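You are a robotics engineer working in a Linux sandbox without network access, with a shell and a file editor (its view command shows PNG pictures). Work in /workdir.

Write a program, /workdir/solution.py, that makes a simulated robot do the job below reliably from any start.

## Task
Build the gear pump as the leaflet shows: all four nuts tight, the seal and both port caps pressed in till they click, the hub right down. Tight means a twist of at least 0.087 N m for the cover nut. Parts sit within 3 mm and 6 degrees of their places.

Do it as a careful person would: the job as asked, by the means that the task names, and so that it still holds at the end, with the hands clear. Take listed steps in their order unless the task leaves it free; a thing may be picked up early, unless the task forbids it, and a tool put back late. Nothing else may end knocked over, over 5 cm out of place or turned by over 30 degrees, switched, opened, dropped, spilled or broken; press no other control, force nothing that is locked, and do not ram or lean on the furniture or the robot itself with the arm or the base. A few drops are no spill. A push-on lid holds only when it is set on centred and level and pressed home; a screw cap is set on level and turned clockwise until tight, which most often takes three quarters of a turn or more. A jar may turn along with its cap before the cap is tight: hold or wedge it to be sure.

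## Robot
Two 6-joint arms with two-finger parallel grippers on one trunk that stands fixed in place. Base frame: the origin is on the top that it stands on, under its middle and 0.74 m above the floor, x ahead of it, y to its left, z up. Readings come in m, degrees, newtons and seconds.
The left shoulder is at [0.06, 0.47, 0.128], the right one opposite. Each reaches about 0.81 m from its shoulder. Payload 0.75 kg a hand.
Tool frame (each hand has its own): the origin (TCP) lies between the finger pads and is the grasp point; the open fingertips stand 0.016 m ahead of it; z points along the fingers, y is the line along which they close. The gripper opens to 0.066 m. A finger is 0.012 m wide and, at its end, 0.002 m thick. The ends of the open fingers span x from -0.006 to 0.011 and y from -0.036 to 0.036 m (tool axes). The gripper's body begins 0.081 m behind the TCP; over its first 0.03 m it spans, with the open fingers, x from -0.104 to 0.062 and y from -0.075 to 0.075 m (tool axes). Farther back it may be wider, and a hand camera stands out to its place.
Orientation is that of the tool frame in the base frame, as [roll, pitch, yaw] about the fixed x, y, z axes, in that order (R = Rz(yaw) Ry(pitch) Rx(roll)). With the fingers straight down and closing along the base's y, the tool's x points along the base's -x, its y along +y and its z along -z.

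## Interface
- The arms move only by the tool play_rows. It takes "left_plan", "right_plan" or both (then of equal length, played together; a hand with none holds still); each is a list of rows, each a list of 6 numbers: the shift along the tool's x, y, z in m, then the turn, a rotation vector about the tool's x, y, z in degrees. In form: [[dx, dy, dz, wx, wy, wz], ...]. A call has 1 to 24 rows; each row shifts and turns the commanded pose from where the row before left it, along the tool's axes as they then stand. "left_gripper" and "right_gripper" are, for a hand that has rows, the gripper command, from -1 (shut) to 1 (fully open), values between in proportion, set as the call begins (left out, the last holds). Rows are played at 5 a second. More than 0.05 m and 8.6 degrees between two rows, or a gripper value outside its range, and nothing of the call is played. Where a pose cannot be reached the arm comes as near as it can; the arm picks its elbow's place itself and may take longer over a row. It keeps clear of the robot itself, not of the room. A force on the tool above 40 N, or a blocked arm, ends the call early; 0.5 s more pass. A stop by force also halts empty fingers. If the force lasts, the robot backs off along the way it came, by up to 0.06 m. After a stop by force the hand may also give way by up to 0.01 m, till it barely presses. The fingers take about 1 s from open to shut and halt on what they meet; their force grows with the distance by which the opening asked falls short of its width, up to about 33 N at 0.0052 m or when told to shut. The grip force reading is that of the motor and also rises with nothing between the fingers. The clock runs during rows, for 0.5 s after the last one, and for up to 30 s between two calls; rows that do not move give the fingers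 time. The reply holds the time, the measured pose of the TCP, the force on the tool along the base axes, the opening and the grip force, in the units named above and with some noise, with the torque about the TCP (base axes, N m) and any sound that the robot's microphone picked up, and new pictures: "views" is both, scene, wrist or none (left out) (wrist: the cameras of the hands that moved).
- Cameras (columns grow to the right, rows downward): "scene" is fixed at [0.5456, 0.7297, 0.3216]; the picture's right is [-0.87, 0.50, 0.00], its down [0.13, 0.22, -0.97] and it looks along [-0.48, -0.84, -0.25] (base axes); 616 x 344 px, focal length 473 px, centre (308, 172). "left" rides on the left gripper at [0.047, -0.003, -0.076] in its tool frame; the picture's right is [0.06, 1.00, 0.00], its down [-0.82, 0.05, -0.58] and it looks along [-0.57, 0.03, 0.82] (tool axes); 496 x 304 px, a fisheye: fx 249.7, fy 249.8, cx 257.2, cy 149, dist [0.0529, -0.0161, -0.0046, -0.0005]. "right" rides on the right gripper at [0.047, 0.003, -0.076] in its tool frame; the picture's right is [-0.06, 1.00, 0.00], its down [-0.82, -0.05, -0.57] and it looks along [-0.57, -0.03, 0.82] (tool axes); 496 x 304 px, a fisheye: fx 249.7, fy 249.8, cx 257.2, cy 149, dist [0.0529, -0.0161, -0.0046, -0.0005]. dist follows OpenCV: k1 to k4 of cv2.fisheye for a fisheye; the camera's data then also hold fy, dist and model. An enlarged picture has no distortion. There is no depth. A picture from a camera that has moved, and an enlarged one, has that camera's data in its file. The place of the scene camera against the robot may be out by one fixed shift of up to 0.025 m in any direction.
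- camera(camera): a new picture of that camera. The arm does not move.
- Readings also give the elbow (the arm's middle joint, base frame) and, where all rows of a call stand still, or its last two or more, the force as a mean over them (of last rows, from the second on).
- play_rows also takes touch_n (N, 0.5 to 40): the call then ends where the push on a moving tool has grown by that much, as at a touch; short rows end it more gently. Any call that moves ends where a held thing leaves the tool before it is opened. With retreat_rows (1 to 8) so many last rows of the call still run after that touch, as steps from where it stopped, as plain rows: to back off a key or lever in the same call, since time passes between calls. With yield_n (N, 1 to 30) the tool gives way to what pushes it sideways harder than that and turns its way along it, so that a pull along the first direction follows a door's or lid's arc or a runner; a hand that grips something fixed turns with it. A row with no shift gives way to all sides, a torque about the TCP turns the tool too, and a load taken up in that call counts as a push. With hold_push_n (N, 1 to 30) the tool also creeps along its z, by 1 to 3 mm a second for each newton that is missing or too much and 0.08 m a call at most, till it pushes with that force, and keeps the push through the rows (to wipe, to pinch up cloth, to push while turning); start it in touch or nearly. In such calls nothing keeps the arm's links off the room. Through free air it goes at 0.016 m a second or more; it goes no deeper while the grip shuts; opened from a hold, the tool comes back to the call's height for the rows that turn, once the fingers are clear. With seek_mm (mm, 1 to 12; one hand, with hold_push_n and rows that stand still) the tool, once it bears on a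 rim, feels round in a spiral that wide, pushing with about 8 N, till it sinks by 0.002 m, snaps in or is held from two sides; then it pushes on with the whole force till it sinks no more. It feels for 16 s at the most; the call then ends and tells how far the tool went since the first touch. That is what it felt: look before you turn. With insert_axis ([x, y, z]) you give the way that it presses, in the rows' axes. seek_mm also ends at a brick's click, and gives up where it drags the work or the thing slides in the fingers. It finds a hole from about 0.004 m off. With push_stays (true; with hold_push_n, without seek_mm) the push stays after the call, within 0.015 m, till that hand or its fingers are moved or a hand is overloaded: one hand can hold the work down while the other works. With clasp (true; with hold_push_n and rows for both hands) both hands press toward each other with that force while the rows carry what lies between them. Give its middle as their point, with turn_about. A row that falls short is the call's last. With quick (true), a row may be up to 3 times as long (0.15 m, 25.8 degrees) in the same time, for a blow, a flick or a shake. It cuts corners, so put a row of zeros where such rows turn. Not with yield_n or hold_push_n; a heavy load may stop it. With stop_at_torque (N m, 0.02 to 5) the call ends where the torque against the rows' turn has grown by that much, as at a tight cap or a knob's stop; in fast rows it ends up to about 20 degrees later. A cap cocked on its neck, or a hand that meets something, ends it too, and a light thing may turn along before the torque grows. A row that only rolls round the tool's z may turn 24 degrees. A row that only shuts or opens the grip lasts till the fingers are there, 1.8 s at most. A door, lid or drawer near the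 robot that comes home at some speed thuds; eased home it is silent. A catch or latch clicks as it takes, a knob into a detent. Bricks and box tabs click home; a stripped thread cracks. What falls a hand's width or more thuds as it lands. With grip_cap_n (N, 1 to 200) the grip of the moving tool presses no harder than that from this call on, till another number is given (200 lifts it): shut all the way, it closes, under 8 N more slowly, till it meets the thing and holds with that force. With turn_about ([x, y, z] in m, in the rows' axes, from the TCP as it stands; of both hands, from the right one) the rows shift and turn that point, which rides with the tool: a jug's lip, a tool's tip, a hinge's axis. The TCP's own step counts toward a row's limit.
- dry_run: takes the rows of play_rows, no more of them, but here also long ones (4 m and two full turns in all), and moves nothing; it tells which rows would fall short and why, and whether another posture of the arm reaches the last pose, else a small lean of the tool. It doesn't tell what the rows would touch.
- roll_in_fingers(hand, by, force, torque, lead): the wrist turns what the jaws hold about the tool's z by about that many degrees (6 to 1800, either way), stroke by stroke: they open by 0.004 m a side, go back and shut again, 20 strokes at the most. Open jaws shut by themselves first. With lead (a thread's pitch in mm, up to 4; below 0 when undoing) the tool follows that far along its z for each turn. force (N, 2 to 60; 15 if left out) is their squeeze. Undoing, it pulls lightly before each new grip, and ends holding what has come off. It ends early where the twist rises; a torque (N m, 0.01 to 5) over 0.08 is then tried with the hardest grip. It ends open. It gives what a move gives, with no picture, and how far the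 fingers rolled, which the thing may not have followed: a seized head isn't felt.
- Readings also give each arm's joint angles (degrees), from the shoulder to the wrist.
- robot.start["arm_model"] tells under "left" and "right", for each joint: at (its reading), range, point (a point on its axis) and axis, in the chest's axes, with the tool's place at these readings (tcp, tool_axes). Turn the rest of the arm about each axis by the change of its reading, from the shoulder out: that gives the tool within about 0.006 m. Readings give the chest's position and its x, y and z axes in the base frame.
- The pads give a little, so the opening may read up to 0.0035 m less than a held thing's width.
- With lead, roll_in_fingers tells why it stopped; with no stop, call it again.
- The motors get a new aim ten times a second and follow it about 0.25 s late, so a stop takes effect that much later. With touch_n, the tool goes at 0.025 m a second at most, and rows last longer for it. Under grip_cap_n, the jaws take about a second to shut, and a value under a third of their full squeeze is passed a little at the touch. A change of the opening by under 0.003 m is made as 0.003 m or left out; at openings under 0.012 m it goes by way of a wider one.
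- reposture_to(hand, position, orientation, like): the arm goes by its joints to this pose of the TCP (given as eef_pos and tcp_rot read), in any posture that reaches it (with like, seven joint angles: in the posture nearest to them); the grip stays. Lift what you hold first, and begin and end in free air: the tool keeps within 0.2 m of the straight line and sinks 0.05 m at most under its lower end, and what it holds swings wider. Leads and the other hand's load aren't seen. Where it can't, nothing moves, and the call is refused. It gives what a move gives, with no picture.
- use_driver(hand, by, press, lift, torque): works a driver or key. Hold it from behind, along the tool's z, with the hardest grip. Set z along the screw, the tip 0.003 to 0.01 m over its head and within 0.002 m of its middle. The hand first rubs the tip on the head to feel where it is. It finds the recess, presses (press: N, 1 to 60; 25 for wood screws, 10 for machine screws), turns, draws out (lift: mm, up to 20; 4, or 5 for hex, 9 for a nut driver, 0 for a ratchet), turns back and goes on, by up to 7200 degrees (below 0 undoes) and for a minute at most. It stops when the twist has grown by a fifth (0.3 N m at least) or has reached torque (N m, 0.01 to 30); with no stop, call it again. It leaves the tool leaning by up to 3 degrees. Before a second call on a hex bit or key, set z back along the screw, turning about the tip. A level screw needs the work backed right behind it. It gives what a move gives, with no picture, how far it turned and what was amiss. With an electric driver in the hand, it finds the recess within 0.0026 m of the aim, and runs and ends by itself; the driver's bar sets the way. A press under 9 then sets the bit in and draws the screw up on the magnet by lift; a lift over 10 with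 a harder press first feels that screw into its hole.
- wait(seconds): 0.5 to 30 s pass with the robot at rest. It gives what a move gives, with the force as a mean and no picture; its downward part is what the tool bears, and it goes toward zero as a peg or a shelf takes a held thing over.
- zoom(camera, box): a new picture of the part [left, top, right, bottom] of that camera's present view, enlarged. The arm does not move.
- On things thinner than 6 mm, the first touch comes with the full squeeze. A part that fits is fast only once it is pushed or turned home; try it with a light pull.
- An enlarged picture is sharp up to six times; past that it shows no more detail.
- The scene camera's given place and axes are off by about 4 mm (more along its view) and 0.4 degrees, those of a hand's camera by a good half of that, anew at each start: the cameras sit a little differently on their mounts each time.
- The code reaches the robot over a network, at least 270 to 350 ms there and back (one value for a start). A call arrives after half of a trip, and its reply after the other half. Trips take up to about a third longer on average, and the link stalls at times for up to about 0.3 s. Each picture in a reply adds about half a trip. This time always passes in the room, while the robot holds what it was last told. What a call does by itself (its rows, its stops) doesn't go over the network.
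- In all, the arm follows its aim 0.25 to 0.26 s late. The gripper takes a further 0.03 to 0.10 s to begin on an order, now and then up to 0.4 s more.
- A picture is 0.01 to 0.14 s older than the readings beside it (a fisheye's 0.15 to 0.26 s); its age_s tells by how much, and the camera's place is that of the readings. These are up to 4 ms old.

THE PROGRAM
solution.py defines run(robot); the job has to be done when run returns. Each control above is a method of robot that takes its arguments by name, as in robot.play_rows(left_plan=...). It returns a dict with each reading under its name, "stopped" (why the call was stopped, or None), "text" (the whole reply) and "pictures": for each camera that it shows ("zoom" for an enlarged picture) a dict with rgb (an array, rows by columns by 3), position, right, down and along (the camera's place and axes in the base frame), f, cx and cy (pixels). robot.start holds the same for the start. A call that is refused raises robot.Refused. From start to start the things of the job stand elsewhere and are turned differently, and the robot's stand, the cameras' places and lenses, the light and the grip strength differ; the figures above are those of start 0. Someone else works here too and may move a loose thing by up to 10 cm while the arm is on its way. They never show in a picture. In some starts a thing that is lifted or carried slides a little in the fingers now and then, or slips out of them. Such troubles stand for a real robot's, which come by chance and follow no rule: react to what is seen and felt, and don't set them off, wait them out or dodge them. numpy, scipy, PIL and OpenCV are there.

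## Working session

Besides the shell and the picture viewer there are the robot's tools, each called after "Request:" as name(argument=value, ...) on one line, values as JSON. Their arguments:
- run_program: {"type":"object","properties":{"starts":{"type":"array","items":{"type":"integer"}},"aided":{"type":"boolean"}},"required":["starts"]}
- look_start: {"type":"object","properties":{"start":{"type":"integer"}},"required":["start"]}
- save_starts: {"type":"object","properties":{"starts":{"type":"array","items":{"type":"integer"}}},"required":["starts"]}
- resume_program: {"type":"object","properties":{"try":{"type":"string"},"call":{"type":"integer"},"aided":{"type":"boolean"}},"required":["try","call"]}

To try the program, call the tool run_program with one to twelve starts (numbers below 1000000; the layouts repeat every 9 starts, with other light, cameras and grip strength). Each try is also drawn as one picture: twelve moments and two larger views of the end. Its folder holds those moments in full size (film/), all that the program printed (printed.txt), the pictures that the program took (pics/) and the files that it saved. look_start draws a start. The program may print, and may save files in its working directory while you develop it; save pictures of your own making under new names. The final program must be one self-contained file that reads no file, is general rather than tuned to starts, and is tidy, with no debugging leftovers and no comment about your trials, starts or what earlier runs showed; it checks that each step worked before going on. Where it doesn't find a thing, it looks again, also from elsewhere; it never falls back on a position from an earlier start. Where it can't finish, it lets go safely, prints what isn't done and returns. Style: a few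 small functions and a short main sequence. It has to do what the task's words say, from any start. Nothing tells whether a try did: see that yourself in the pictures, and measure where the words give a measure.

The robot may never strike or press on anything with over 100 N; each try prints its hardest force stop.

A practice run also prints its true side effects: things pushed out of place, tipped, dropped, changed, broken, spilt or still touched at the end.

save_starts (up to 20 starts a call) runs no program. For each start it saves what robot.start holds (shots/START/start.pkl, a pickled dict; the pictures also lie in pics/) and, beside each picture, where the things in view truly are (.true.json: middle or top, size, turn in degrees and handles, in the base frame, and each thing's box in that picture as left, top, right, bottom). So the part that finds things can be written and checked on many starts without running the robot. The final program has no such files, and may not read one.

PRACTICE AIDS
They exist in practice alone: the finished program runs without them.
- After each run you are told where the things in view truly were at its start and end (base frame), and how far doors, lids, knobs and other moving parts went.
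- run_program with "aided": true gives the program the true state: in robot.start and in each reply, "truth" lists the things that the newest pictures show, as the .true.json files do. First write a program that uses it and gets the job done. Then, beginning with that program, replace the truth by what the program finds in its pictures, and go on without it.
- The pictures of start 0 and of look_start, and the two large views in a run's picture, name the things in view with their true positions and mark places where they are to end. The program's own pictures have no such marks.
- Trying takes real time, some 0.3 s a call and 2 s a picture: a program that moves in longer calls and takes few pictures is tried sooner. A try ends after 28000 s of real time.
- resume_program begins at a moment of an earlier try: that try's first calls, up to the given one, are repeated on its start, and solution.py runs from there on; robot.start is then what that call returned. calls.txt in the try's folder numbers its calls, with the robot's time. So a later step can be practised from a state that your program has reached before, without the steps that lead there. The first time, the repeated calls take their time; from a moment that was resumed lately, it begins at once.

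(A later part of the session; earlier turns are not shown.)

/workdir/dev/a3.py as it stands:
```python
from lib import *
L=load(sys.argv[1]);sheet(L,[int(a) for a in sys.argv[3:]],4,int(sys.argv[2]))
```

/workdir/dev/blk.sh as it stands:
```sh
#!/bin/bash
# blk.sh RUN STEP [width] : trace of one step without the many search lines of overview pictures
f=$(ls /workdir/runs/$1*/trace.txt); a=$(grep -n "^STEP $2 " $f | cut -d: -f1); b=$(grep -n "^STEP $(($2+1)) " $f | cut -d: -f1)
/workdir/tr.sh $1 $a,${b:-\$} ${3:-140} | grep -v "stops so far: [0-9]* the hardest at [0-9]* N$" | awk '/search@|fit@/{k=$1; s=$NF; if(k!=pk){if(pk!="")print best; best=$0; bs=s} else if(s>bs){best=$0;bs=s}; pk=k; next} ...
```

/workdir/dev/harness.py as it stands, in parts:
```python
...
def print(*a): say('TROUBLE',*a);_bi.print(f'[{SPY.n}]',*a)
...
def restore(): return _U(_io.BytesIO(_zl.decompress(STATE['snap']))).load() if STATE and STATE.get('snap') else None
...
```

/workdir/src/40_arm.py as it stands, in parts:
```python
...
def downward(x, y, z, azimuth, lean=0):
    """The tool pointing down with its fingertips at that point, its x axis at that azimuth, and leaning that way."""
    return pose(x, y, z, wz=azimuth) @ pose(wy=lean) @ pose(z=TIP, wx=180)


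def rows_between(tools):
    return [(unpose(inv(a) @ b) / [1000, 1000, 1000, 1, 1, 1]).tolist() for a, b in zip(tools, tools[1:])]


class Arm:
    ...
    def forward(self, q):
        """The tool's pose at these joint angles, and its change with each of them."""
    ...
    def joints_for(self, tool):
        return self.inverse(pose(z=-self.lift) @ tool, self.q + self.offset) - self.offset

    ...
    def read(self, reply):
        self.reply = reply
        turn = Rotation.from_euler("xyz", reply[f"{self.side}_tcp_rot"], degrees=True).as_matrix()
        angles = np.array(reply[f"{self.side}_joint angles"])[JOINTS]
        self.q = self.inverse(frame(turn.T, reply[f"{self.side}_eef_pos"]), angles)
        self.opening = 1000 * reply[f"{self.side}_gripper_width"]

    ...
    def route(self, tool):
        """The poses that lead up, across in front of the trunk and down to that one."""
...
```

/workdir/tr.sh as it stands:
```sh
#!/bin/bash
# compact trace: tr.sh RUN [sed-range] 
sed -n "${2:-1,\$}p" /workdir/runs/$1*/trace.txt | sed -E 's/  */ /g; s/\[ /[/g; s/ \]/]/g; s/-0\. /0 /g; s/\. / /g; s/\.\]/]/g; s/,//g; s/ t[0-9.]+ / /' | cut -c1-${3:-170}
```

```bash
cd /workdir/dev; python3 a3.py 026_start111 380 905 908 914; cp /tmp/a.png /tmp/b.png; python3 a3.py 026_start3 380 837 840 1277 1280; python3 -c "
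import cv2,numpy as np
a=cv2.imread('/tmp/b.png');b=cv2.imread('/tmp/a.png');w=max(a.shape[1],b.shape[1])
p=lambda i:np.pad(i,((0,0),(0,w-i.shape[1]),(0,0)))
cv2.imwrite('/tmp/a.png',np.vstack([p(a),p(b)]))"; cd ..; python3 dev/sum.py 026 025 -v | grep chk | cut -c1-260
```

```text
   chk .73@3.1 .72@3.1 .85@1.6 .86@.3 .8@.7 .81@.7 .8@.2 .86@.2 .91@2.3 .89@3.6 .91@2.4 .92@3.3 .9@.1 .88@2.7 .86@.8 .9@2.4 .69@3.1 .63@1. .83@1.2 .84@.7
   chk .81@1.7 .8@2. .84@-.2 .87@-.1 .76@.8 .81@.4 .83@. .83@.2 .83@-.4 .85@2.7 .8@2. .9@3.5 .83@.5 .88@1. .82@.8 .85@2.8 .79@1.7 .69@1.8 .85@.4 .79@.9
   chk .79@2.1 .78@.1 .81@2.6 .85@3.7 .82@3.9 .82@5.1 .81@3.7
   chk .85@3.5 .87@2.6 .84@-. .88@.6 .76@.8 .89@1.8 .78@1.5 .85@.8 .91@-.3 .88@3. .92@-.8 .85@2.9 .86@.6 .89@1. .86@1. .84@2.4 .8@2.7 .69@2.9 .81@1.4
   chk .79@1.9 .81@.3 .81@1.1 .8@.2 .74@-.1 .79@1.1 .79@.9 .77@.4 .87@2.3 .88@2.8 .88@1.4 .87@3.2 .91@.2 .92@.9 .88@.9 .88@2.7 .73@2.3 .64@.3 .84@1.1 .82@1.
   chk .82@2. .83@3.4 .84@1.2 .87@1.6 .8@1.1 .88@1.7 .79@1. .87@.3 .9@.8 .88@3.2 .9@1.3 .85@3.1 .89@.6 .85@2.4 .86@.6 .86@.9 .76@2.1 .68@2.4 .81@1.1 .85@1.
   chk .75@3.2 .71@1.1 .83@1.8 .86@1.7 .77@.5 .76@.2 .81@.2 .88@.2 .9@2.6 .91@2.8 .88@2.5 .87@2.9 .88@.3 .92@.8 .9@.6 .92@2.3 .68@2.3 .63@2.6 .84@1.5 .86@.7
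   chk .78@2.2 .8@2. .82@1.4 .87@.1 .82@1.8 .86@1.7 .81@.6 .83@.6 .91@2.6 .87@3.1 .86@2.2 .84@2.8 .9@.4 .87@-.2 .89@2.2 .88@1. .77@1.5 .71@2.7 .82@1.4 .85@1.2
   chk .82@3.5 .83@1.2 .83@-.5 .87@1.5 .78@1.7 .84@.5 .83@.2 .87@. .9@2.9 .85@2.5 .85@2.3 .83@-.4 .87@.1 .9@1.7 .82@.6 .87@2.4 .78@2.3 .7@2.6 .82@1.7 .85@.7
   chk .77@. .8@2. .84@1.3 .88@.1 .76@.7 .83@.6 .71@None .81@.1 .9@.2 .89@2.4 .77@2.1 .8@3.1 .9@2.9 .88@.6 .9@.9 .84@.5 .9@1. .8@2.1 .67@2.5 .81@1.5 .82@1.2
   chk .75@2.9 .78@2.1 .84@2.2 .86@1.4 .77@.8 .78@.6 .81@.4 .86@.3 .91@2.4 .88@2.5 .85@2.7 .92@2.2 .86@.6 .89@.9 .84@.5 .91@.9 .78@1.9 .67@2.8 .83@1.1 .15@None .16@None .19@None .19@None .21@None
   chk .82@1.9 .81@1.9 .85@-.2 .87@1.8 .78@1.4 .81@.2 .83@-.2 .83@.4 .89@. .87@3.1 .86@1. .88@3.2 .86@1.5 .92@.8 .89@2.1 .88@.9 .76@1.4 .42@-2.
   chk .76@. .79@.1 .85@.1 .88@1.6 .78@.3 .79@1.6 .8@-. .81@.8 .92@2.7 .86@2.6 .88@2. .88@3.5 .87@-.2 .9@.7 .88@.6 .83@1.1 .78@1.8 .68@2.4 .84@1.1 .85@1.
   chk .67@1.8 .69@1.7 .83@1.6 .85@-. .8@1.2 .8@.3 .81@.5 .83@.3 .89@-.3 .89@3. .83@1.2 .91@3.1 .9@-. .91@.9 .87@.7 .91@1.2 .74@1.8 .59@.5 .83@1.4 .84@.8
   chk .87@2.1 .87@3. .8@1.5 .85@-. .8@.6 .89@1.3 .79@.6 .84@.4 .88@2.8 .86@3.6 .85@-.5 .85@3.5 .89@1.4 .86@2.6 .87@.6 .85@2.5 .77@2.2 .72@2.2 .81@1.2 .81@1.2
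   chk .8@2.4 .81@2.8 .76@None .86@1. .85@2. .78@.7 .79@.1 .8@.5 .08@None .1@None .1@None .1@None .09@None
   chk .74@2. .72@1.7 .86@. .82@.3 .75@1.4 .79@1. .81@.3 .85@.3 .87@2.5 .93@3.1 .85@-.2 .88@2.7 .89@1.8 .87@1. .87@1.6 .9@.7 .62@2.7 .58@1.4 .77@.7 .85@1.1
   chk .71@1.8 .73@1.6 .84@.8 .84@-.1 .74@.9 .79@1.3 .8@.3 .82@.5 .92@2.6 .91@2.7 .93@1.7 .86@3.5 .92@1.6 .89@1.4 .86@.8 .8@.7 .73@2.1 .63@2.9 .86@1.1 .83@1.1
   chk .8@.4 .81@1.9 .8@.3 .83@1.5 .79@1. .86@.7 .78@. .9@.2 .85@-.3 .87@2.7 .87@2.1 .88@3.3 .9@.6 .91@2.5 .87@.6 .91@1.9 .68@2.4 .62@2.7 .79@1.4 .83@.7
   chk .75@.6 .78@.2 .83@2.3 .87@1.3 .78@.3 .85@-.3 .81@. .79@.2 .85@1.3 .86@3.2 .89@1.3 .82@.3 .87@2.1 .87@2.5 .86@1.9 .3@None .87@3.8 .71@2.6 .66@3.3 .82@1.1 .81@1.1
   chk .82@3.4 .82@.1 .83@-. .86@1.7 .76@.5 .77@.8 .81@.1 .81@.6 .87@1.5 .87@2.3 .88@2. .89@2.4 .88@.9 .9@2.5 .85@2.3 .9@.9 .79@1.5 .69@2.3 .87@1.1 .82@.8
```

View /tmp/a.png

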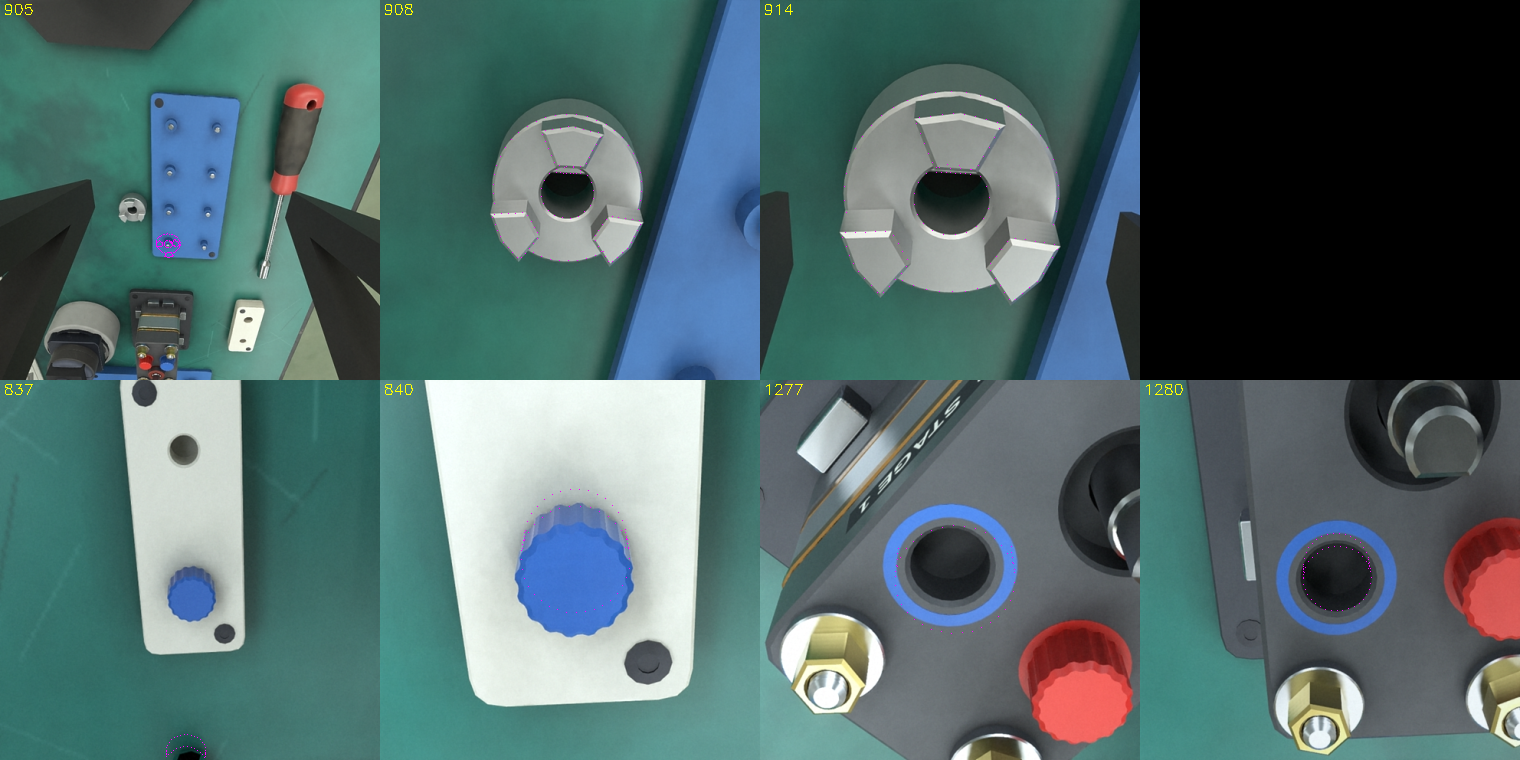

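```bash
cd /workdir; for d in runs/025* runs/026*; do awk -v d=$d '/^STEP/{s=$2} /heard|microphone/{print d,s,$0}' $d/trace.txt | grep -v "snap" | cut -c1-220; done | head -30; grep -n "out of reach" runs/026_start101*/trace.txt | cut -c1-330
```

```text
runs/026_start108 17    # 859 play_rows heard: pop
175:   # 98 play_rows right hand out of reach, approached as far as the arm can: row 5 (row 5: the arm would meet the robot's body; short by 0.003 m and 0.0 degrees)
176:TROUBLE the right arm had to stop: out of reach; trying again
201:   # 113 play_rows right hand out of reach, approached as far as the arm can: row 5 (row 5: the arm would meet the robot's body; short by 0.003 m and 0.0 degrees)
202:TROUBLE the right arm had to stop: out of reach; trying again
```

```bash
cd /workdir; python3 dev/sum.py 025 026 | cut -c1-420
```

```text
== 025_start0 2:hop60.52; 5:slid[1 0 -1.6]; 15:lean0/0.21
   nuts 2370/0.27 2350/0.3 2180/0.26 2180/0.26
== 025_start1 1:slid[0.7 -0.2 -1.7]; 3:nopick; 4:hop19.13; 7:lean14/9.0; 8:hop13.73; 10:slid[-0.2 0 3]; 14:hop12.53
   nuts 2370/0.25 2160/0.27 2170/0.28 2160/0.26
== 025_start2 1:hop12.64; 5:hop18.59; 7:spots6; 10:hop14.23; 11:hop15.76; 13:hop12.66; 19:hop13.31 slid[0.8 0 -1.9]
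   nuts 2330/0.29 2150/0.24 2170/0.25 2160/0.23
== 025_start3 2:T:the right arm had to stop: the wear plate slipped out; trying again; 7:T:no front cover could be found and taken; trying again T:no front cover could be found and taken; trying again T:no front cover could be found and taken; trying again T:no front cover could be found and taken; trying again T:no front cover could be found and taken; trying again T:Stopped: the front cover could not be fitted. Not
   nuts
== 025_start4 2:hop60.93
   nuts 2160/0.24 2150/0.23 2160/0.28 2160/0.25
== 025_start5 1:slid[1.4 -0.3 -1.6]; 4:hop18.39; 10:hop13.98; 13:nopick; 19:lean-14/9.0
   nuts 2380/0.27 2150/0.29 2170/0.23 2170/0.28
== 025_start6 0:slid[1.4 -0.1 -2.2]; 1:hop11.71 slid[1.8 -0.1 0.1]
   nuts 2160/0.28 2160/0.27 2160/0.23 2160/0.23
== 025_start7 0:slid[1 0 -1.8]; 1:slid[1.1 0.1 -1.8]; 9:hop13.61; 15:nopick lean0/-2.58 T:the left arm had to stop: stopped in row 7 (left hand): the force o spots6
   nuts 2160/0.29 2150/0.29 2160/0.27 2170/0.19
== 025_start8 8:hop14.4; 13:hop12.4
   nuts 2160/0.24 2160/0.27 2160/0.25 2170/0.22
== 026_start100 1:slid[1.3 -0.1 -2.2]; 3:slid[0.1 -0.1 4.2]; 7:lean14/9.0; 14:hop10.27; 17:hop7.35
   nuts 2380/0.26 2150/0.26 2160/0.25 2170/0.24 2170/0.28 2170/0.29 2170/0.26 2170/0.2
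== 026_start101 1:hop12.41 T:the right arm had to stop: out of reach; trying again hop12.64 T:the right arm had to stop: out of reach; trying again hop12.62; 3:hop56.67; 10:hop14.48; 19:hop16.33
   nuts 2330/0.16 2340/0.18 2170/0.26 2170/0.23 2170/0.04 2170/0.22 2170/0.25 2170/0.23
== 026_start102 2:nopick hop60.82 hop8.69 slid[0.3 -0.1 4] hop62.34 slid[0.3 -0.1 3.9] nopick T:no wear plate could be found and taken; trying again nopick T:no wear plate could be found and taken; trying again nopick T:no wear plate could be found and taken; trying again nopick T:Stopped: the wear plate could not be fitted. Not fitted: wear plate spots32
   nuts
== 026_start103 7:nopick spots5; 11:hop14.24; 19:hop14.77 hop14.65 hop15.81 hop14.55 hop14.54 hop14.47 hop15.87 hop14.37 hop15.74 hop14.71 hop15.95 hop15.78 hop15.92 hop14.72 hop14.8 T:the hub does not go in; trying again hop14.99 hop14.46 hop15.98 hop14.55 hop14.77 hop14.41 hop15.69 hop14.5 hop14.83 hop14.79 hop15.9 hop14.23 hop15.89 hop14.89 hop14.51 T:the hub does not go in; trying again hop14.88 hop14.42 hop15.76
   nuts 2350/0.23 2340/0.27 2170/0.23 2170/0.25 2170/0.08 2170/0.06 2170/0.26 2170/0.21
== 026_start104 0:hop11.58; 4:nopick slid[0.9 -0.2 -2.1]; 10:hop13.49; 13:hop11.62
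   nuts 2380/0.31 2160/0.25 2180/0.25 2170/0.33 2170/0.26 2170/0.22 2170/0.23 2170/0.3
== 026_start105 0:slid[1.4 -0.1 -2.2]; 2:hop61.37; 10:hop12.82; 11:hop15.79; 19:hop9.07
   nuts 2150/0.22 2160/0.27 2160/0.25 2160/0.24 2160/0.23 2160/0.19 2160/0.23 2160/0.23
== 026_start106 7:nopick spots5; 14:hop11.06; 15:hop11.46; 19:hop16.29
   nuts 2190/0.27 2160/0.28 2170/0.26 2160/0.27 2160/0.23 2160/0.24 2160/0.26 2160/0.25
== 026_start107 3:hop56.71; 11:hop13.66; 12:lean0/-0.21 hop13.32; 13:hop12.86 hop13.15 hop12.69; 14:nopick; 15:hop13.11 hop9.55 hop12.69 hop13.11 hop13.13 hop13.24 hop13.01 hop12.74 hop12.82
   nuts 2380/0.25 2320/0.22 2170/0.24 2170/0.26 2170/0.27 2170/0.04 2170/0.21 2170/0.26
== 026_start108 5:hop19.54; 6:slid[0.3 0 3.4]; 15:hop12.33
   nuts 2370/0.24 2350/0.29 2170/0.23 2170/0.24 2170/0.03 2170/0.24 2170/0.24 2170/0.17
== 026_start109 1:slid[1.4 -0.2 -1.6]; 5:hop18.45; 6:T:the right arm had to stop: the wear plate slipped out; trying again; 7:lean14/9.0; 13:nopick
   nuts 2160/0.28 2150/0.24 2160/0.26 2160/0.26 2160/0.29 2160/0.26 2160/0.26 2160/0.28
== 026_start111 7:lean14/9.0; 13:hop10.82; 14:lean-27/9.0 lean-27/0.63 nopick spots9; 15:lean0/-0.83 spots23; 18:slid[-1.2 -0.2 2.1]; 19:nopick nopick nopick nopick nopick nopick nopick nopick nopick nopick nopick nopick T:no hub could be found and taken; trying again nopick nopick nopick nopick nopick nopick nopick nopick nopick nopick nopick nopick nopick nopick nopick T:no hub could be found and taken; trying agai
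   nuts 2150/0.29 2170/0.21 2160/0.3 2170/0.26 2170/0.27 2170/0.08 2170/0.11 2170/0.27
== 026_start3 1:hop11.89; 7:lean14/9.0 spots5; 11:slid[-0.7 0 1.7]; 12:hop13.37; 13:hop12.46; 14:lean-27/9.0 lean-27/0.85; 17:nopick nopick lean14/9.0 nopick nopick nopick nopick nopick nopick nopick nopick nopick nopick nopick nopick nopick nopick nogrip nopick nogrip nopick nopick nogrip nopick nopick nopick nopick nopick nopick nopick nopick nopick nopick nopick nopick nopick nopick nopick nopick nopick nopick nop
   nuts 2340/0.3 2350/0.28 2170/0.24 2180/0.24 2180/0.28 2180/0.28 2180/0.28 2180/0.27
```

```bash
cd /workdir; cat dev/nutcheck.py dev/j.py; dev/blk.sh 026_start108 17 150 | tail -22; grep -n -A32 "NUTCHECK" runs/026_start108*/trace.txt | head -60 | cut -c1-120
```

```text
_i1=install
def install(job,step):
    _i1(job,step)
    if step is STEPS[15]:
        arm=job.busy
        try:
            for st in STEPS[12:16]:
                seat=arm.places[FIXTURE]@job.fitted[st];az=120+wrap(yaw(seat)+30-120,60)
                tool=downward(*seat[:2,3],seat[2,3]+3.5,az)
                arm.move(pose(z=25)@tool,opening=18);arm.arrive(pose(z=12)@tool);arm.move(tool,pace=2);arm.roll(4);t0=arm.reply['left_wrist_torque'][2];arm.grip(0);o=[]
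                for _ in range(8):
                    y=yaw(arm.tool);arm.roll(4);o.append((round(float(y-yaw(arm.tool)),1),arm.reply['left_wrist_torque'][2]))
                    if o[-1][1]-t0>0.15: break
                say('NUTCHECK idle',t0,o);arm.roll(-3);arm.grip(18);rise(arm)
        except Trouble as t: say('NUTCHECK',t);arm.grip(18);rise(arm)
_i0=install
def install(job,step):
    snap(job);say('STEP',STEPS.index(step),step.part.name,'t',SPY.clock);_i0(job,step)
_m0=main
def main(robot):
    job=restore()
    if job is None: return _m0(robot)
    for a in job.arms.values(): a.read(robot.start)
    try:
        for step in STEPS:
            if step not in job.fitted: install(job,step)
    except (Trouble,robot.Refused) as t: print('Stopped',t)
    withdraw(job)
 848 r mv [117.3 38.1 97.1] err [-3.2 1.7 0.6] [0.1 0 -0.2] F [-0.4 0.4 2.6] w 16.5 
 849 look f977
 fit@849 BLUE_CAP [113.9 36.9 91.9 -0.1] d [-0.2 0.2 0 0.3 0 -0] sup 0.5
 HAND [0 -0.3 0] [-0.4 0.2 0.3]
 854 r ARR [117.4 37.8 87.4] err [0 0.2 -0.7] [-0.1 -0.1 0.1] F [0.6 -2.2 1.4] w 16.5 
 855 r mv [117.4 37.8 81.9] err [-0.6 1 0.2] [0.2 -0.2 0.1] F [0.1 1.9 3.9] w 16.5 
 LOWER True 4.71
 856 r mv [117.4 37.8 81.6] err [-1.1 0.3 -3.3] [0.1 -0.1 -0.2] F [1.7 2.0 4.9] w 16.5 {'push': 6}
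 # 857 play_rows heard: snap
 857 r mv [117.4 37.8 77.8] err [-0.7 0.6 -0.6] [0.1 0 -0.5] F [1.9 3.1 13.5] w 16.5 {'push': 12}
 858 r mv [117.4 37.8 76.7] err [-0.7 0.6 -0] [0.1 0 -0.5] F [1.3 0.1 13.5] w 16.5 {'push': 12}
 # 859 play_rows heard: pop
 859 r mv [117.4 37.8 76.7] err [-0.8 0.5 -0] [0.2 0 -0.4] F [-0.3 -4.6 1.5] w 16.5 
 # 860 play_rows heard: snap
 860 grip 25.6 -> w 25.5 f 0.0 [115.4 37.1 76.5]
 861 r mv [117.4 37.8 115.2] err [-1.7 1.5 0.1] [0.2 -0.1 -0.2] F [0.8 -0.3 -3.2] w 25.5 
 862 r mv [117.2 25 115] err [0 0.1 1] [0.2 -0.2 0] F [0.3 10.0 0.3] w 65.5 
 863 look f1177
 search@863 BLUE_CAP [116.3 34.3 73.9 0.2] d [-1 -0.7 0.6 0 0 -0] sup 0.7
CHECK blue cap least 0.22 [-1 -0.7 2.6 0 0 -0]
SNAP 863
STEP 18 seal t 1874.2
1237:NUTCHECK idle 0.06 [(3.9, 0.18), (4.2, 0.21), (4.1, 0.17), (3.7, 0.16), (4.1, 0.13), (4.3, 0.08), (3.8, 0.04), (4.0
1238-  757 roll -3 turned 2170 T -0.2 w 10.0 [136.7  52.1  82.8]
1239-  758 grip 18.0 -> w 18.0 f 0.0 [136.2  52.1  82.6]
1240-  759 t1636.1 l mv [136.7  51.3 115.7] err [-0.4  0.8 -1.2] [ 0.3 -0.   0.1] F [1.2, 0.0, -3.2] w 18.0 
1241-  760 t1639.8 l mv [100.7 -22.7 108.3] err [ 0.3  1.3 -2.1] [0.3 0.1 0.3] F [-0.4, 7.3, -1.2] w 18.0 
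1242-  764 t1653.7 l ARR [100.7 -22.7  95.3] err [-0.1 -0.1  0.7] [-0.2 -0.1  0. ] F [1.2, -1.0, 1.6] w 18.0 
1243-  765 t1656.8 l mv [100.7 -22.7  83.3] err [-1.6 -0.2  1.6] [-0.2 -0.1  0. ] F [1.0, -0.7, 2.1] w 18.0 
1244-  766 roll 4 turned 2170 T 0.06 w 18.0 [ 98.7 -22.6  84.1]
1245-  767 grip 0.0 -> w 9.2 f 31.0 [100.1 -21.8  84. ]
1246-  768 roll 4 turned 2170 T 0.24 w 9.5 [ 99.9 -21.4  84. ]
1247:NUTCHECK idle 0.06 [(3.5, 0.24)]
1248-  769 roll -3 turned 2170 T 0.11 w 9.5 [ 99.8 -21.2  83.9]
1249-  770 grip 18.0 -> w 18.5 f 0.0 [100.2 -22.7  83.4]
1250-  771 t1665.7 l mv [100.7 -22.7 114.8] err [-1.2  0.5 -1.1] [0.3 0.1 0.2] F [-0.5, 0.3, -3.4] w 18.5 
1251-  772 t1667.7 l mv [100.7  51.3 108.3] err [-0.3 -1.1  0.3] [-0.1 -0.2  0.1] F [-1.2, -5.8, 0.4] w 18.5 
1252-  776 t1680.9 l ARR [100.7  51.3  95.3] err [-0.2 -0.4  0.6] [-0.1 -0.1  0. ] F [1.6, -0.1, 2.2] w 18.5 
1253-  777 t1684.0 l mv [100.7  51.3  83.3] err [-2.3  0.1  2. ] [-0.2 -0.1  0. ] F [0.4, -1.9, 1.4] w 18.5 
1254-  778 roll 4 turned 2170 T 0.07 w 18.5 [97.6 51.3 84.3]
1255-  779 grip 0.0 -> w 9.0 f 30.9 [100.3  52.3  84.1]
1256-  780 roll 4 turned 2170 T 0.24 w 9.2 [100.2  52.6  84.1]
1257:NUTCHECK idle 0.07 [(3.4, 0.24)]
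1258-  781 roll -3 turned 2170 T -0.01 w 9.0 [100.2  52.6  84. ]
1259-  782 grip 18.0 -> w 18.0 f 0.1 [99.3 52.6 83.7]
1260-  783 t1692.9 l mv [100.7  51.3 114.6] err [-2.8  0.9 -1.3] [0.2 0.2 0.2] F [-0.4, -0.2, -4.4] w 18.0 
1261-  784 t1695.0 l mv [136.7 -22.8 108.3] err [-0.   1.2 -1.7] [ 0.2 -0.1 -0. ] F [-1.1, 8.9, -1.5] w 18.0 
1262-  790 t1715.8 l ARR [136.7 -22.8  95.3] err [-1.9 -0.6  1.1] [-0.2 -0.1 -0.1] F [1.0, -1.0, 2.0] w 18.0 
1263-  791 t1718.9 l mv [136.7 -22.8  83.3] err [-2.4  0.2 -0.3] [-0.2  0.   0.1] F [-0.1, -1.3, 1.5] w 18.0 
1264-  792 roll 4 turned 2170 T 0.06 w 18.0 [134.1 -21.   80.4]
1265-  793 grip 0.0 -> w 9.0 f 30.9 [135.2 -20.6  80.4]
1266-  794 roll 4 turned 2170 T 0.13 w 9.0 [135.3 -20.6  80.4]
1267-  795 roll 4 turned 2170 T 0.18 w 9.2 [135.4 -20.6  80.4]
1268-  796 roll 4 turned 2170 T 0.19 w 9.2 [135.6 -20.6  80.4]
1269-  797 roll 4 turned 2170 T 0.17 w 9.2 [135.7 -20.5  80.4]
1270-  798 roll 4 turned 2170 T 0.17 w 9.2 [135.8 -20.5  80.6]
1271-  799 roll 4 turned 2170 T 0.15 w 9.5 [136.1 -20.3  80.6]
1272-  800 roll 4 turned 2170 T 0.18 w 9.5 [136.2 -20.3  80.6]
1273-  801 roll 4 turned 2170 T 0.17 w 9.7 [136.3 -20.   80.6]
1274:NUTCHECK idle 0.06 [(3.6, 0.13), (4.2, 0.18), (3.7, 0.19), (3.9, 0.17), (4.1, 0.17), (4.0, 0.15), (4.3, 0.18), (3.8
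1275-  802 roll -3 turned 2170 T 0.0 w 9.5 [136.2 -19.9  80.5]
1276-  803 grip 18.0 -> w 17.5 f 0.1 [136.6 -22.5  80.2]
1277-  804 t1736.5 l mv [136.6 -22.7 118. ] err [-0.6  1.2 -1.8] [ 0.3 -0.   0.1] F [-0.5, -0.6, -3.6] w 17.5 
1278-SNAP 804
1279-STEP 16 red cap t 1736.5
1280-  806 t1743.7 l mv [300. 430. 200.] err [3.7 7.2 5.7] [ 0.8 -0.1  0.4] F [-3.7, -0.5, -2.5] w 66.0 
1281-  807 reach True 7 [234.   3.  19.] q [ 70.  35.  76.  -4.  68. -22.]
1282-  GRIP red cap (270, 0) clear 9.0 cpu 0.06
1283-  809 t1751.6 r mv [233.8   2.6  51.2] err [-1.1  1.7  3.8] [-0.  -0.3 -0.3] F [0.8, 2.0, 2.7] w 63.8 
1284-  810 look f994
1285-    search@810 RED_CAP [234.5  -0.4  10.9   0.2] d [ 0.7 -0.  -0.1  0.   0.   0. ] sup 0.81
1286-    search@810 RED_CAP [235.2   2.6   1.    0.2] d [ 1.1 -0.8 -0.   0.  -0.   0. ] sup 0.56
1287-  811 reach True 7 [235.   3.  19.] q [ 70.  35.  76.  -4.  68. -22.]
1288-  GRIP red cap (270, 0) clear 9.0 cpu 0.11
1289-  812 t1754.2 r mv [234.5   2.6  43.1] err [-1.2  2.4  4.6] [ 0.1 -0.5 -0.3] F [-0.1, 0.5, 2.3] w 27.8 
1290-  815 t1764.4 r ARR [234.5   2.6  29.1] err [ 0.6 -0.   0.9] [ 0.1 -0.1  0. ] F [1.5, 0.7, 2.7] w 27.8 
1291-  816 look f1345
1292-    search@816 RED_CAP [235.   -0.5  11.4   0.2] d [ 0.5 -0.1  0.5  0.   0.  -0. ] sup 0.71
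1293-  817 t1767.3 r mv [235.    2.4  19.4] err [-0.1  0.1 -0.7] [-0.1 -0.1  0. ] F [-0.1, 0.2, 2.3] w 27.8 
1294-  818 grip 0.0 -> w 14.5 f 30.6 [235.3   2.4  17.8]
1295-  819 t1771.9 r mv [235.    2.4  44.4] err [-1.5  0.6 -1.3] [ 0.2 -0.1 -0.6] F [0.3, 1.3, -3.3] w 14.5 
1296-  PICK red cap True
```

```bash
cd /workdir; ./tr.sh 026_start101 160,222 150; grep -h "cal \[" runs/026_start101*/trace.txt | tail -1; for d in runs/025* runs/026*; do dev/blk.sh $(basename $d) 1 | grep -m1 "ARR" -A0 >/dev/null; dev/blk.sh $(basename $d) 1 | grep  "push" | tail -1 | cut -c1-60; done
```

```text
 90 r ARR [79.7 23.3 66.3] err [0.3 0.1 -0.4] [-0.1 0 -0.2] F [0.6 -0.8 1.5] w 6.6 
 91 r mv [79.7 23.3 55.8] err [-0.1 1.6 3.9] [0.3 0 -0.3] F [0.1 -0.3 8.7] w 6.6 
 LOWER False 12.41
 92 r mv [79.7 23.3 70.3] err [-0.7 0 -3] [-0.4 0 -0.3] F [0.8 -1.5 -4.0] w 6.6 
 93 look f644
 fit@93 DOWEL [79 18.8 34.5 -0.2] d [0.1 -1.4 -0.3 -1.9 0 0] sup 0.78
 fit@93 DOWEL [79 18.7 34.9 -0.2] d [0.1 -1.5 -2.4 -1.7 0 0] sup 0.79
 fit@93 DOWEL [79.1 19.4 32.4 -0.2] d [0.1 -0.8 0.1 -1 0 0] sup 0.36
 fit@93 DOWEL [79.1 19.9 30.6 -0.2] d [0.2 -0.3 0.8 -0.4 -0.1 0] sup 0.39
 fit@93 DOWEL [79 20 27.1 -0.2] d [0.1 -0.2 -0.2 0 0.1 0] sup 0.38
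 HAND [0 1.7 -0] [1.5 -0.1 -0.1]
 95 r ARR [79.7 22.7 66] err [0.1 0 -0.5] [-0.1 0 0.1] F [0.3 2.4 1.8] w 6.6 
 96 r mv [79.7 22.7 55.5] err [-0.2 0.9 -0.3] [0.1 0 -0.2] F [0.7 1.8 1.6] w 6.6 
 97 r mv [79.7 22.7 48] err [-0.1 0.8 0.5] [0.2 -0.1 -0.2] F [1.1 1.3 2.7] w 6.6 
 LOWER True 1.46
 # 98 play_rows right hand out of reach approached as far as the arm can: row 5 (row 5: the arm would meet the robot's body; short by 0.003 m and 0.0 
TROUBLE the right arm had to stop: out of reach; trying again
 100 r mv [79.5 23.4 114.9] err [-1.3 -3.4 -1.9] [-0.1 0.1 0.1] F [0.0 0.4 -3.7] w 6.6 
 101 r mv [79.7 23.7 97] err [-1.5 -1.6 1.1] [0.3 0.1 0.1] F [0.0 1.3 2.6] w 6.6 
 102 look f638
 fit@102 DOWEL [78.3 18.9 65.6 0.5] d [0.1 0.5 0 0.6 -0.1 0.2] sup 0.82
 fit@102 DOWEL [78.3 18.7 66.2 0.5] d [0.1 0.4 -2 0.8 -0.1 0.2] sup 0.82
 fit@102 DOWEL [78.3 19.1 65.1 0.5] d [0.1 0.6 1.9 0.5 -0.1 0.2] sup 0.83
 fit@102 DOWEL [78.3 17.8 61 0.2] d [0 -0.9 0.3 -1.2 0 -0] sup 0.34
 fit@102 DOWEL [78.3 19.2 56.5 0.3] d [0.1 0.4 -1.6 0.9 0 -0] sup 0.37
 HAND [0.1 -0.6 -0.2] [-0.5 -0.1 0.1]
 105 r ARR [79.7 23.6 66] err [0.4 -0.2 0.2] [-0.2 0 0.1] F [1.1 0.8 2.1] w 6.6 
 106 r mv [79.7 23.6 55.5] err [-0.1 0.1 4.1] [-0.2 -0.1 0.1] F [0.1 -3.4 6.4] w 6.6 
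 LOWER False 12.64
 107 r mv [79.7 23.6 70] err [-0.6 -0.6 -2.9] [-0.3 -0.1 0.1] F [0.5 0.0 -3.4] w 6.6 
 108 look f638
 fit@108 DOWEL [79.1 19 34.7 0.1] d [0 0 0 0 0 -0] sup 0.76
 fit@108 DOWEL [79.1 18.8 35.2 0.1] d [0 -0.1 -2 0.2 0 -0] sup 0.76
 fit@108 DOWEL [79.1 19.2 34.1 0.1] d [0 0.1 1.9 -0.1 0 -0] sup 0.75
 fit@108 DOWEL [79.3 18.6 30.4 0.4] d [0.1 -0.5 0.7 -0.7 -0.2 0.3] sup 0.42
 fit@108 DOWEL [79.2 20 25.7 0] d [0 0.9 -1.5 1.5 0 -0.1] sup 0.38
 HAND [0 0 0] [0 0 0]
 110 r ARR [79.7 22.7 66] err [0.6 -0.2 0.1] [0.1 0 -0] F [1.4 1.3 2.9] w 6.6 
 111 r mv [79.7 22.7 55.5] err [-0.3 0 -0.2] [0.1 0 -0.1] F [1.5 3.0 1.9] w 6.6 
 112 r mv [79.7 22.7 48] err [-0.4 0.2 -0.3] [0.2 -0.1 -0.2] F [0.6 -2.4 3.4] w 6.6 
 LOWER True 0.72
 # 113 play_rows right hand out of reach approached as far as the arm can: row 5 (row 5: the arm would meet the robot's body; short by 0.003 m and 0.0
TROUBLE the right arm had to stop: out of reach; trying again
 115 r mv [79.1 22.9 115] err [0.1 -1.9 -1.1] [-0.4 -0.1 0.1] F [-0.3 0.0 -3.6] w 6.6 
 116 r mv [79.7 23.7 97] err [-0.8 -1.1 -0.2] [0.1 0.1 0.1] F [-0.7 1.2 1.5] w 6.6 
 117 look f638
 fit@117 DOWEL [79 19.1 64.4 0.4] d [0.1 0.2 0 0.3 -0.1 0.2] sup 0.82
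 fit@117 DOWEL [79 19 64.9 0.4] d [0 0.1 -1.9 0.5 -0.1 0.2] sup 0.82
 fit@117 DOWEL [79 19.3 63.9 0.4] d [0.1 0.3 2 0.1 -0.1 0.2] sup 0.81
 fit@117 DOWEL [79.1 20.4 60.4 0.5] d [0.1 1.4 1 1.7 -0.1 0.3] sup 0.51
 fit@117 DOWEL [79.1 19.9 55.3 0.3] d [0.1 0.7 -1.6 1.3 -0.1 0.1] sup 0.35
 HAND [0.1 -0.3 -0.2] [-0.2 -0.1 -0]
 121 r ARR [79.7 23.6 66] err [-0.4 0 0.8] [0.2 0.1 0.1] F [0.4 0.5 2.2] w 6.6 
 122 r mv [79.7 23.6 55.5] err [-0.4 1.3 4.1] [0.3 0.1 0] F [0.8 2.0 10.2] w 6.6 
 LOWER False 12.62
 123 r mv [79.7 23.6 70] err [-1.9 -0.4 -2.2] [0 0 0.1] F [-0.2 0.2 -3.7] w 6.6 
 124 look f638
 fit@124 DOWEL [77.8 18.1 35.5 0.2] d [0.1 -1.3 0.1 -1.9 -0.1 0.2] sup 0.78
 fit@124 DOWEL [77.8 18 35.9 0.2] d [0 -1.3 -1.9 -1.7 -0.1 0.1] sup 0.78
 fit@124 DOWEL [77.9 19 32.4 0.3] d [0.1 -0.4 -0.4 -0.4 -0.1 0.3] sup 0.41
 fit@124 DOWEL [77.9 19.3 31.5 0.3] d [0.1 -0.3 1.2 -0.6 -0.1 0.3] sup 0.44
 fit@124 DOWEL [77.9 20.6 26.8 0.2] d [0.2 1 -1 1.6 -0.1 0.2] sup 0.41
 HAND [0.1 1.9 -0.2] [1.3 -0.1 -0.2]
    cal [ 0.   -0.17  0.    3.38  1.28  1.8 ] [1.37 1.32 3.47 0.22 0.05 0.1 ] 1.41 last [-0.   0.  -0.1  0.3  0.2  0.1] rms 0.45
 91 r mv [83.1 26.2 44.9] err [-0.2 -0.3 -1.1] [-0.2 0 -0.2]
 91 r mv [104.9 19.7 46.1] err [-0.1 -0.2 -1] [-0.2 0 -0.4] 
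 97 r mv [79.8 22.8 45.9] err [-0.2 0.5 0.9] [0.1 -0.2 0.1] 
 96 r mv [87.8 17.9 44.5] err [-0.3 -0.4 -1.8] [0 -0.2 -0.4]
 91 r mv [101 13.4 46.4] err [0.5 0 -0.2] [0.1 -0.1 0.2] F [
 92 r mv [90.7 19.2 46.3] err [0 0.7 -1.9] [0 -0.1 -0.4] F [
 100 r mv [92.4 16.6 48.5] err [-0.4 0.7 -0.1] [0.3 0.2 0.1]
 88 r mv [91.3 21.9 45.8] err [0 0.4 -1.3] [0 0 -0.2] F [0.1
 92 r mv [98.7 20.7 47.9] err [0.2 0 0.5] [0.2 -0.1 -0.4] F 
 92 r mv [103.7 14.7 45.8] err [-0.1 0.3 -1.7] [0.1 -0.1 -0.
 129 r mv [79.7 22.9 47.1] err [-0.6 0.4 0.9] [0.3 0.1 -0.2]
 93 r mv [88.2 17.3 46.8] err [-0.2 0.2 0.4] [0.1 0 -0.4] F 
 91 r mv [102.2 17.9 46.7] err [0.1 0.4 -2.4] [-0.2 0 -0.1] 
 97 r mv [90.6 18.4 48.3] err [-0.3 0.4 -0.4] [0.2 0.1 -0.2]
 95 r mv [92.5 16.4 47.8] err [-0.3 -0.4 0.2] [0.2 -0.2 -0.1
 90 r mv [91.2 21.8 44] err [0 -0.1 -1] [0 -0.2 -0.3] F [0.5
 92 r mv [99.4 22.7 45.6] err [0.1 0.2 -1.4] [0 -0.1 -0.1] F
 94 r mv [82.6 25.5 47.5] err [-0.3 0.5 -2.4] [-0.2 0 -0.3] 
 89 r mv [103.6 16.1 45] err [0.2 0.8 -1.9] [0.3 -0.2 0] F [
 90 r mv [87.4 15 46.1] err [-0.1 0.3 -0.1] [0.1 -0.1 0.1] F
 95 r mv [88 18.3 46.7] err [-0.4 0.8 -0.2] [0.3 0 -0.3] F [
```

```bash
cd /workdir; cat build.sh; cat dev/mkstate.py; cat > dev/probe.py <<'E'
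def main(robot):
    job=restore()
    for a in job.arms.values(): a.read(robot.start)
    for side,z in ('right',43),('left',83):
      arm=job.arms[side]
      for y in (18,-22,52):
        if side=='right' and y!=18: continue
        o=[]
        for az in range(-75,91,15):
            lo,hi=45,109
            for _ in range(5):
                m=(lo+hi)/2;t=downward(m,y,z,arm.facing+az)
                aims=[arm.joints_for(T) for T in arm.route(t)]
                ok='short' not in robot.dry_run(**{f'{side}_plan':rows_between([arm.forward(q)[0] for q in [arm.aim,*aims]])})['text']
                lo,hi=(lo,m) if ok else (m,hi)
            o.append((arm.facing+az,hi))
        _bi.print(side,y,o)
E
grep SNAP runs/026_start101*/trace.txt | head -3
```

```text
#!/bin/bash
# build.sh [test.py] : dev build (with harness); build.sh final : clean build
cd /workdir
if [ "$1" = final ]; then cat src/[0-9]*.py > solution.py; else
cat src/[0-9]*.py | sed 's/^def run(robot)/def main(robot)/' > solution.py; cat dev/harness.py "$@" >> solution.py; fi
python3 -m py_compile solution.py && wc -l solution.py
import sys,glob,pickle,zlib,base64
L=pickle.load(open(glob.glob(f'/workdir/runs/{sys.argv[1]}*/log.pkl')[0],'rb'));n=int(sys.argv[2])
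st=dict(L['start']);st['pictures']={k:{a:b for a,b in p.items() if a!='rgb'} for k,p in st['pictures'].items()}
s=base64.b64encode(zlib.compress(pickle.dumps(dict(start=st,n=n,snap=L.get('snaps',{}).get(n))))).decode()
open('/workdir/dev/state.py','w').write(f'STATE_B64="{s}"\n');print(len(s),sorted(L.get('snaps',{})))
SNAP 46
SNAP 73
SNAP 134
```

```bash
cd /workdir; cp solution.py dev/last_good.py; python3 dev/mkstate.py 026_start101 46; ./build.sh dev/state.py dev/probe.py
```

```text
20568 [46, 73, 134, 163, 201, 228, 254, 283, 317, 339, 362, 389, 411, 502, 593, 681, 825, 854, 879, 916]
1322 solution.py
```

Request:
resume_program(try="026_start101", call=46)

```text
start 101: the program ran to its end; ended at 221 s after 240 calls; force stops 0; side effects: none; picture: runs/027_start101/film.png
truly, at the start (base frame, m): drive gear middle [0.069, -0.275, 0.045], turned 90.0 degrees; idler gear middle [0.069, -0.21, 0.027], turned 90.0 degrees; dowel pin middle [0.02, -0.242, 0.028], turned 90.0 degrees; wear plate middle [0.17, -0.299, 0.018], turned 90.0 degrees; dowel pin middle [0.02, -0.178, 0.028], turned 90.0 degrees; wear plate middle [0.164, -0.168, 0.018], turned 85.0 degrees; thick washer middle [0.123, 0.171, 0.018], turned 90.0 degrees; thick washer middle [0.123, 0.217, 0.018], turned 90.0 degrees; thick washer middle [0.123, 0.263, 0.018], turned 90.0 degrees; thick washer middle [0.123, 0.309, 0.018], turned 90.0 degrees; gear case middle [0.267, -0.21, 0.01], turned 97.0 degrees; front cover middle [-0.014, 0.212, 0.01], turned 118.0 degrees; coupling hub middle [0.074, 0.294, 0.011], turned 80.0 degrees; cover nut middle [0.177, 0.192, 0.013], turned 92.0 degrees; cover nut middle [0.157, 0.235, 0.013], turned 83.0 degrees;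 cover nut middle [0.171, 0.281, 0.013], turned 104.0 degrees
truly, at the end (base frame, m): wear plate middle [0.17, -0.299, 0.018], turned 90.0 degrees; wear plate middle [0.164, -0.168, 0.018], turned 85.0 degrees; thick washer middle [0.123, 0.171, 0.018], turned 90.0 degrees; thick washer middle [0.123, 0.217, 0.018], turned 90.0 degrees; thick washer middle [0.123, 0.263, 0.018], turned 90.0 degrees; thick washer middle [0.123, 0.309, 0.018], turned 90.0 degrees; gear case middle [0.267, -0.21, 0.01], turned 97.0 degrees; front cover middle [-0.014, 0.212, 0.01], turned 118.0 degrees; coupling hub middle [0.074, 0.294, 0.011], turned 80.0 degrees; cover nut middle [0.177, 0.192, 0.013], turned 92.0 degrees; cover nut middle [0.157, 0.235, 0.013], turned 83.0 degrees; cover nut middle [0.171, 0.281, 0.013], turned 104.0 degrees; cover nut middle [0.182, 0.308, 0.013], turned 89.0 degrees; shaft seal middle [0.069, -0.146, 0.02], turned 90.0 degrees; port cap middle [0.245, -0.01, 0.018], turned 90.0 degrees; port cap middle [0.245, 0.04, 0.018], turned 90.0 degrees
right 18 [(-165, 57.0), (-150, 57.0), (-135, 59.0), (-120, 71.0), (-105, 83.0), (-90, 81.0), (-75, 81.0), (-60, 83.0), (-45, 77.0), (-30, 63.0), (-15, 79.0), (0, 105.0)]
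left 18 [(15, 101.0), (30, 101.0), (45, 101.0), (60, 101.0), (75, 101.0), (90, 101.0), (105, 101.0), (120, 101.0), (135, 101.0), (150, 101.0), (165, 101.0), (180, 101.0)]
left -22 [(15, 101.0), (30, 101.0), (45, 101.0), (60, 101.0), (75, 101.0), (90, 101.0), (105, 101.0), (120, 101.0), (135, 101.0), (150, 101.0), (165, 109), (180, 109)]
left 52 [(15, 101.0), (30, 101.0), (45, 101.0), (60, 101.0), (75, 101.0), (90, 101.0), (105, 101.0), (120, 101.0), (135, 101.0), (150, 101.0), (165, 101.0), (180, 101.0)]
calls 286 clock 120.5 real 103
```

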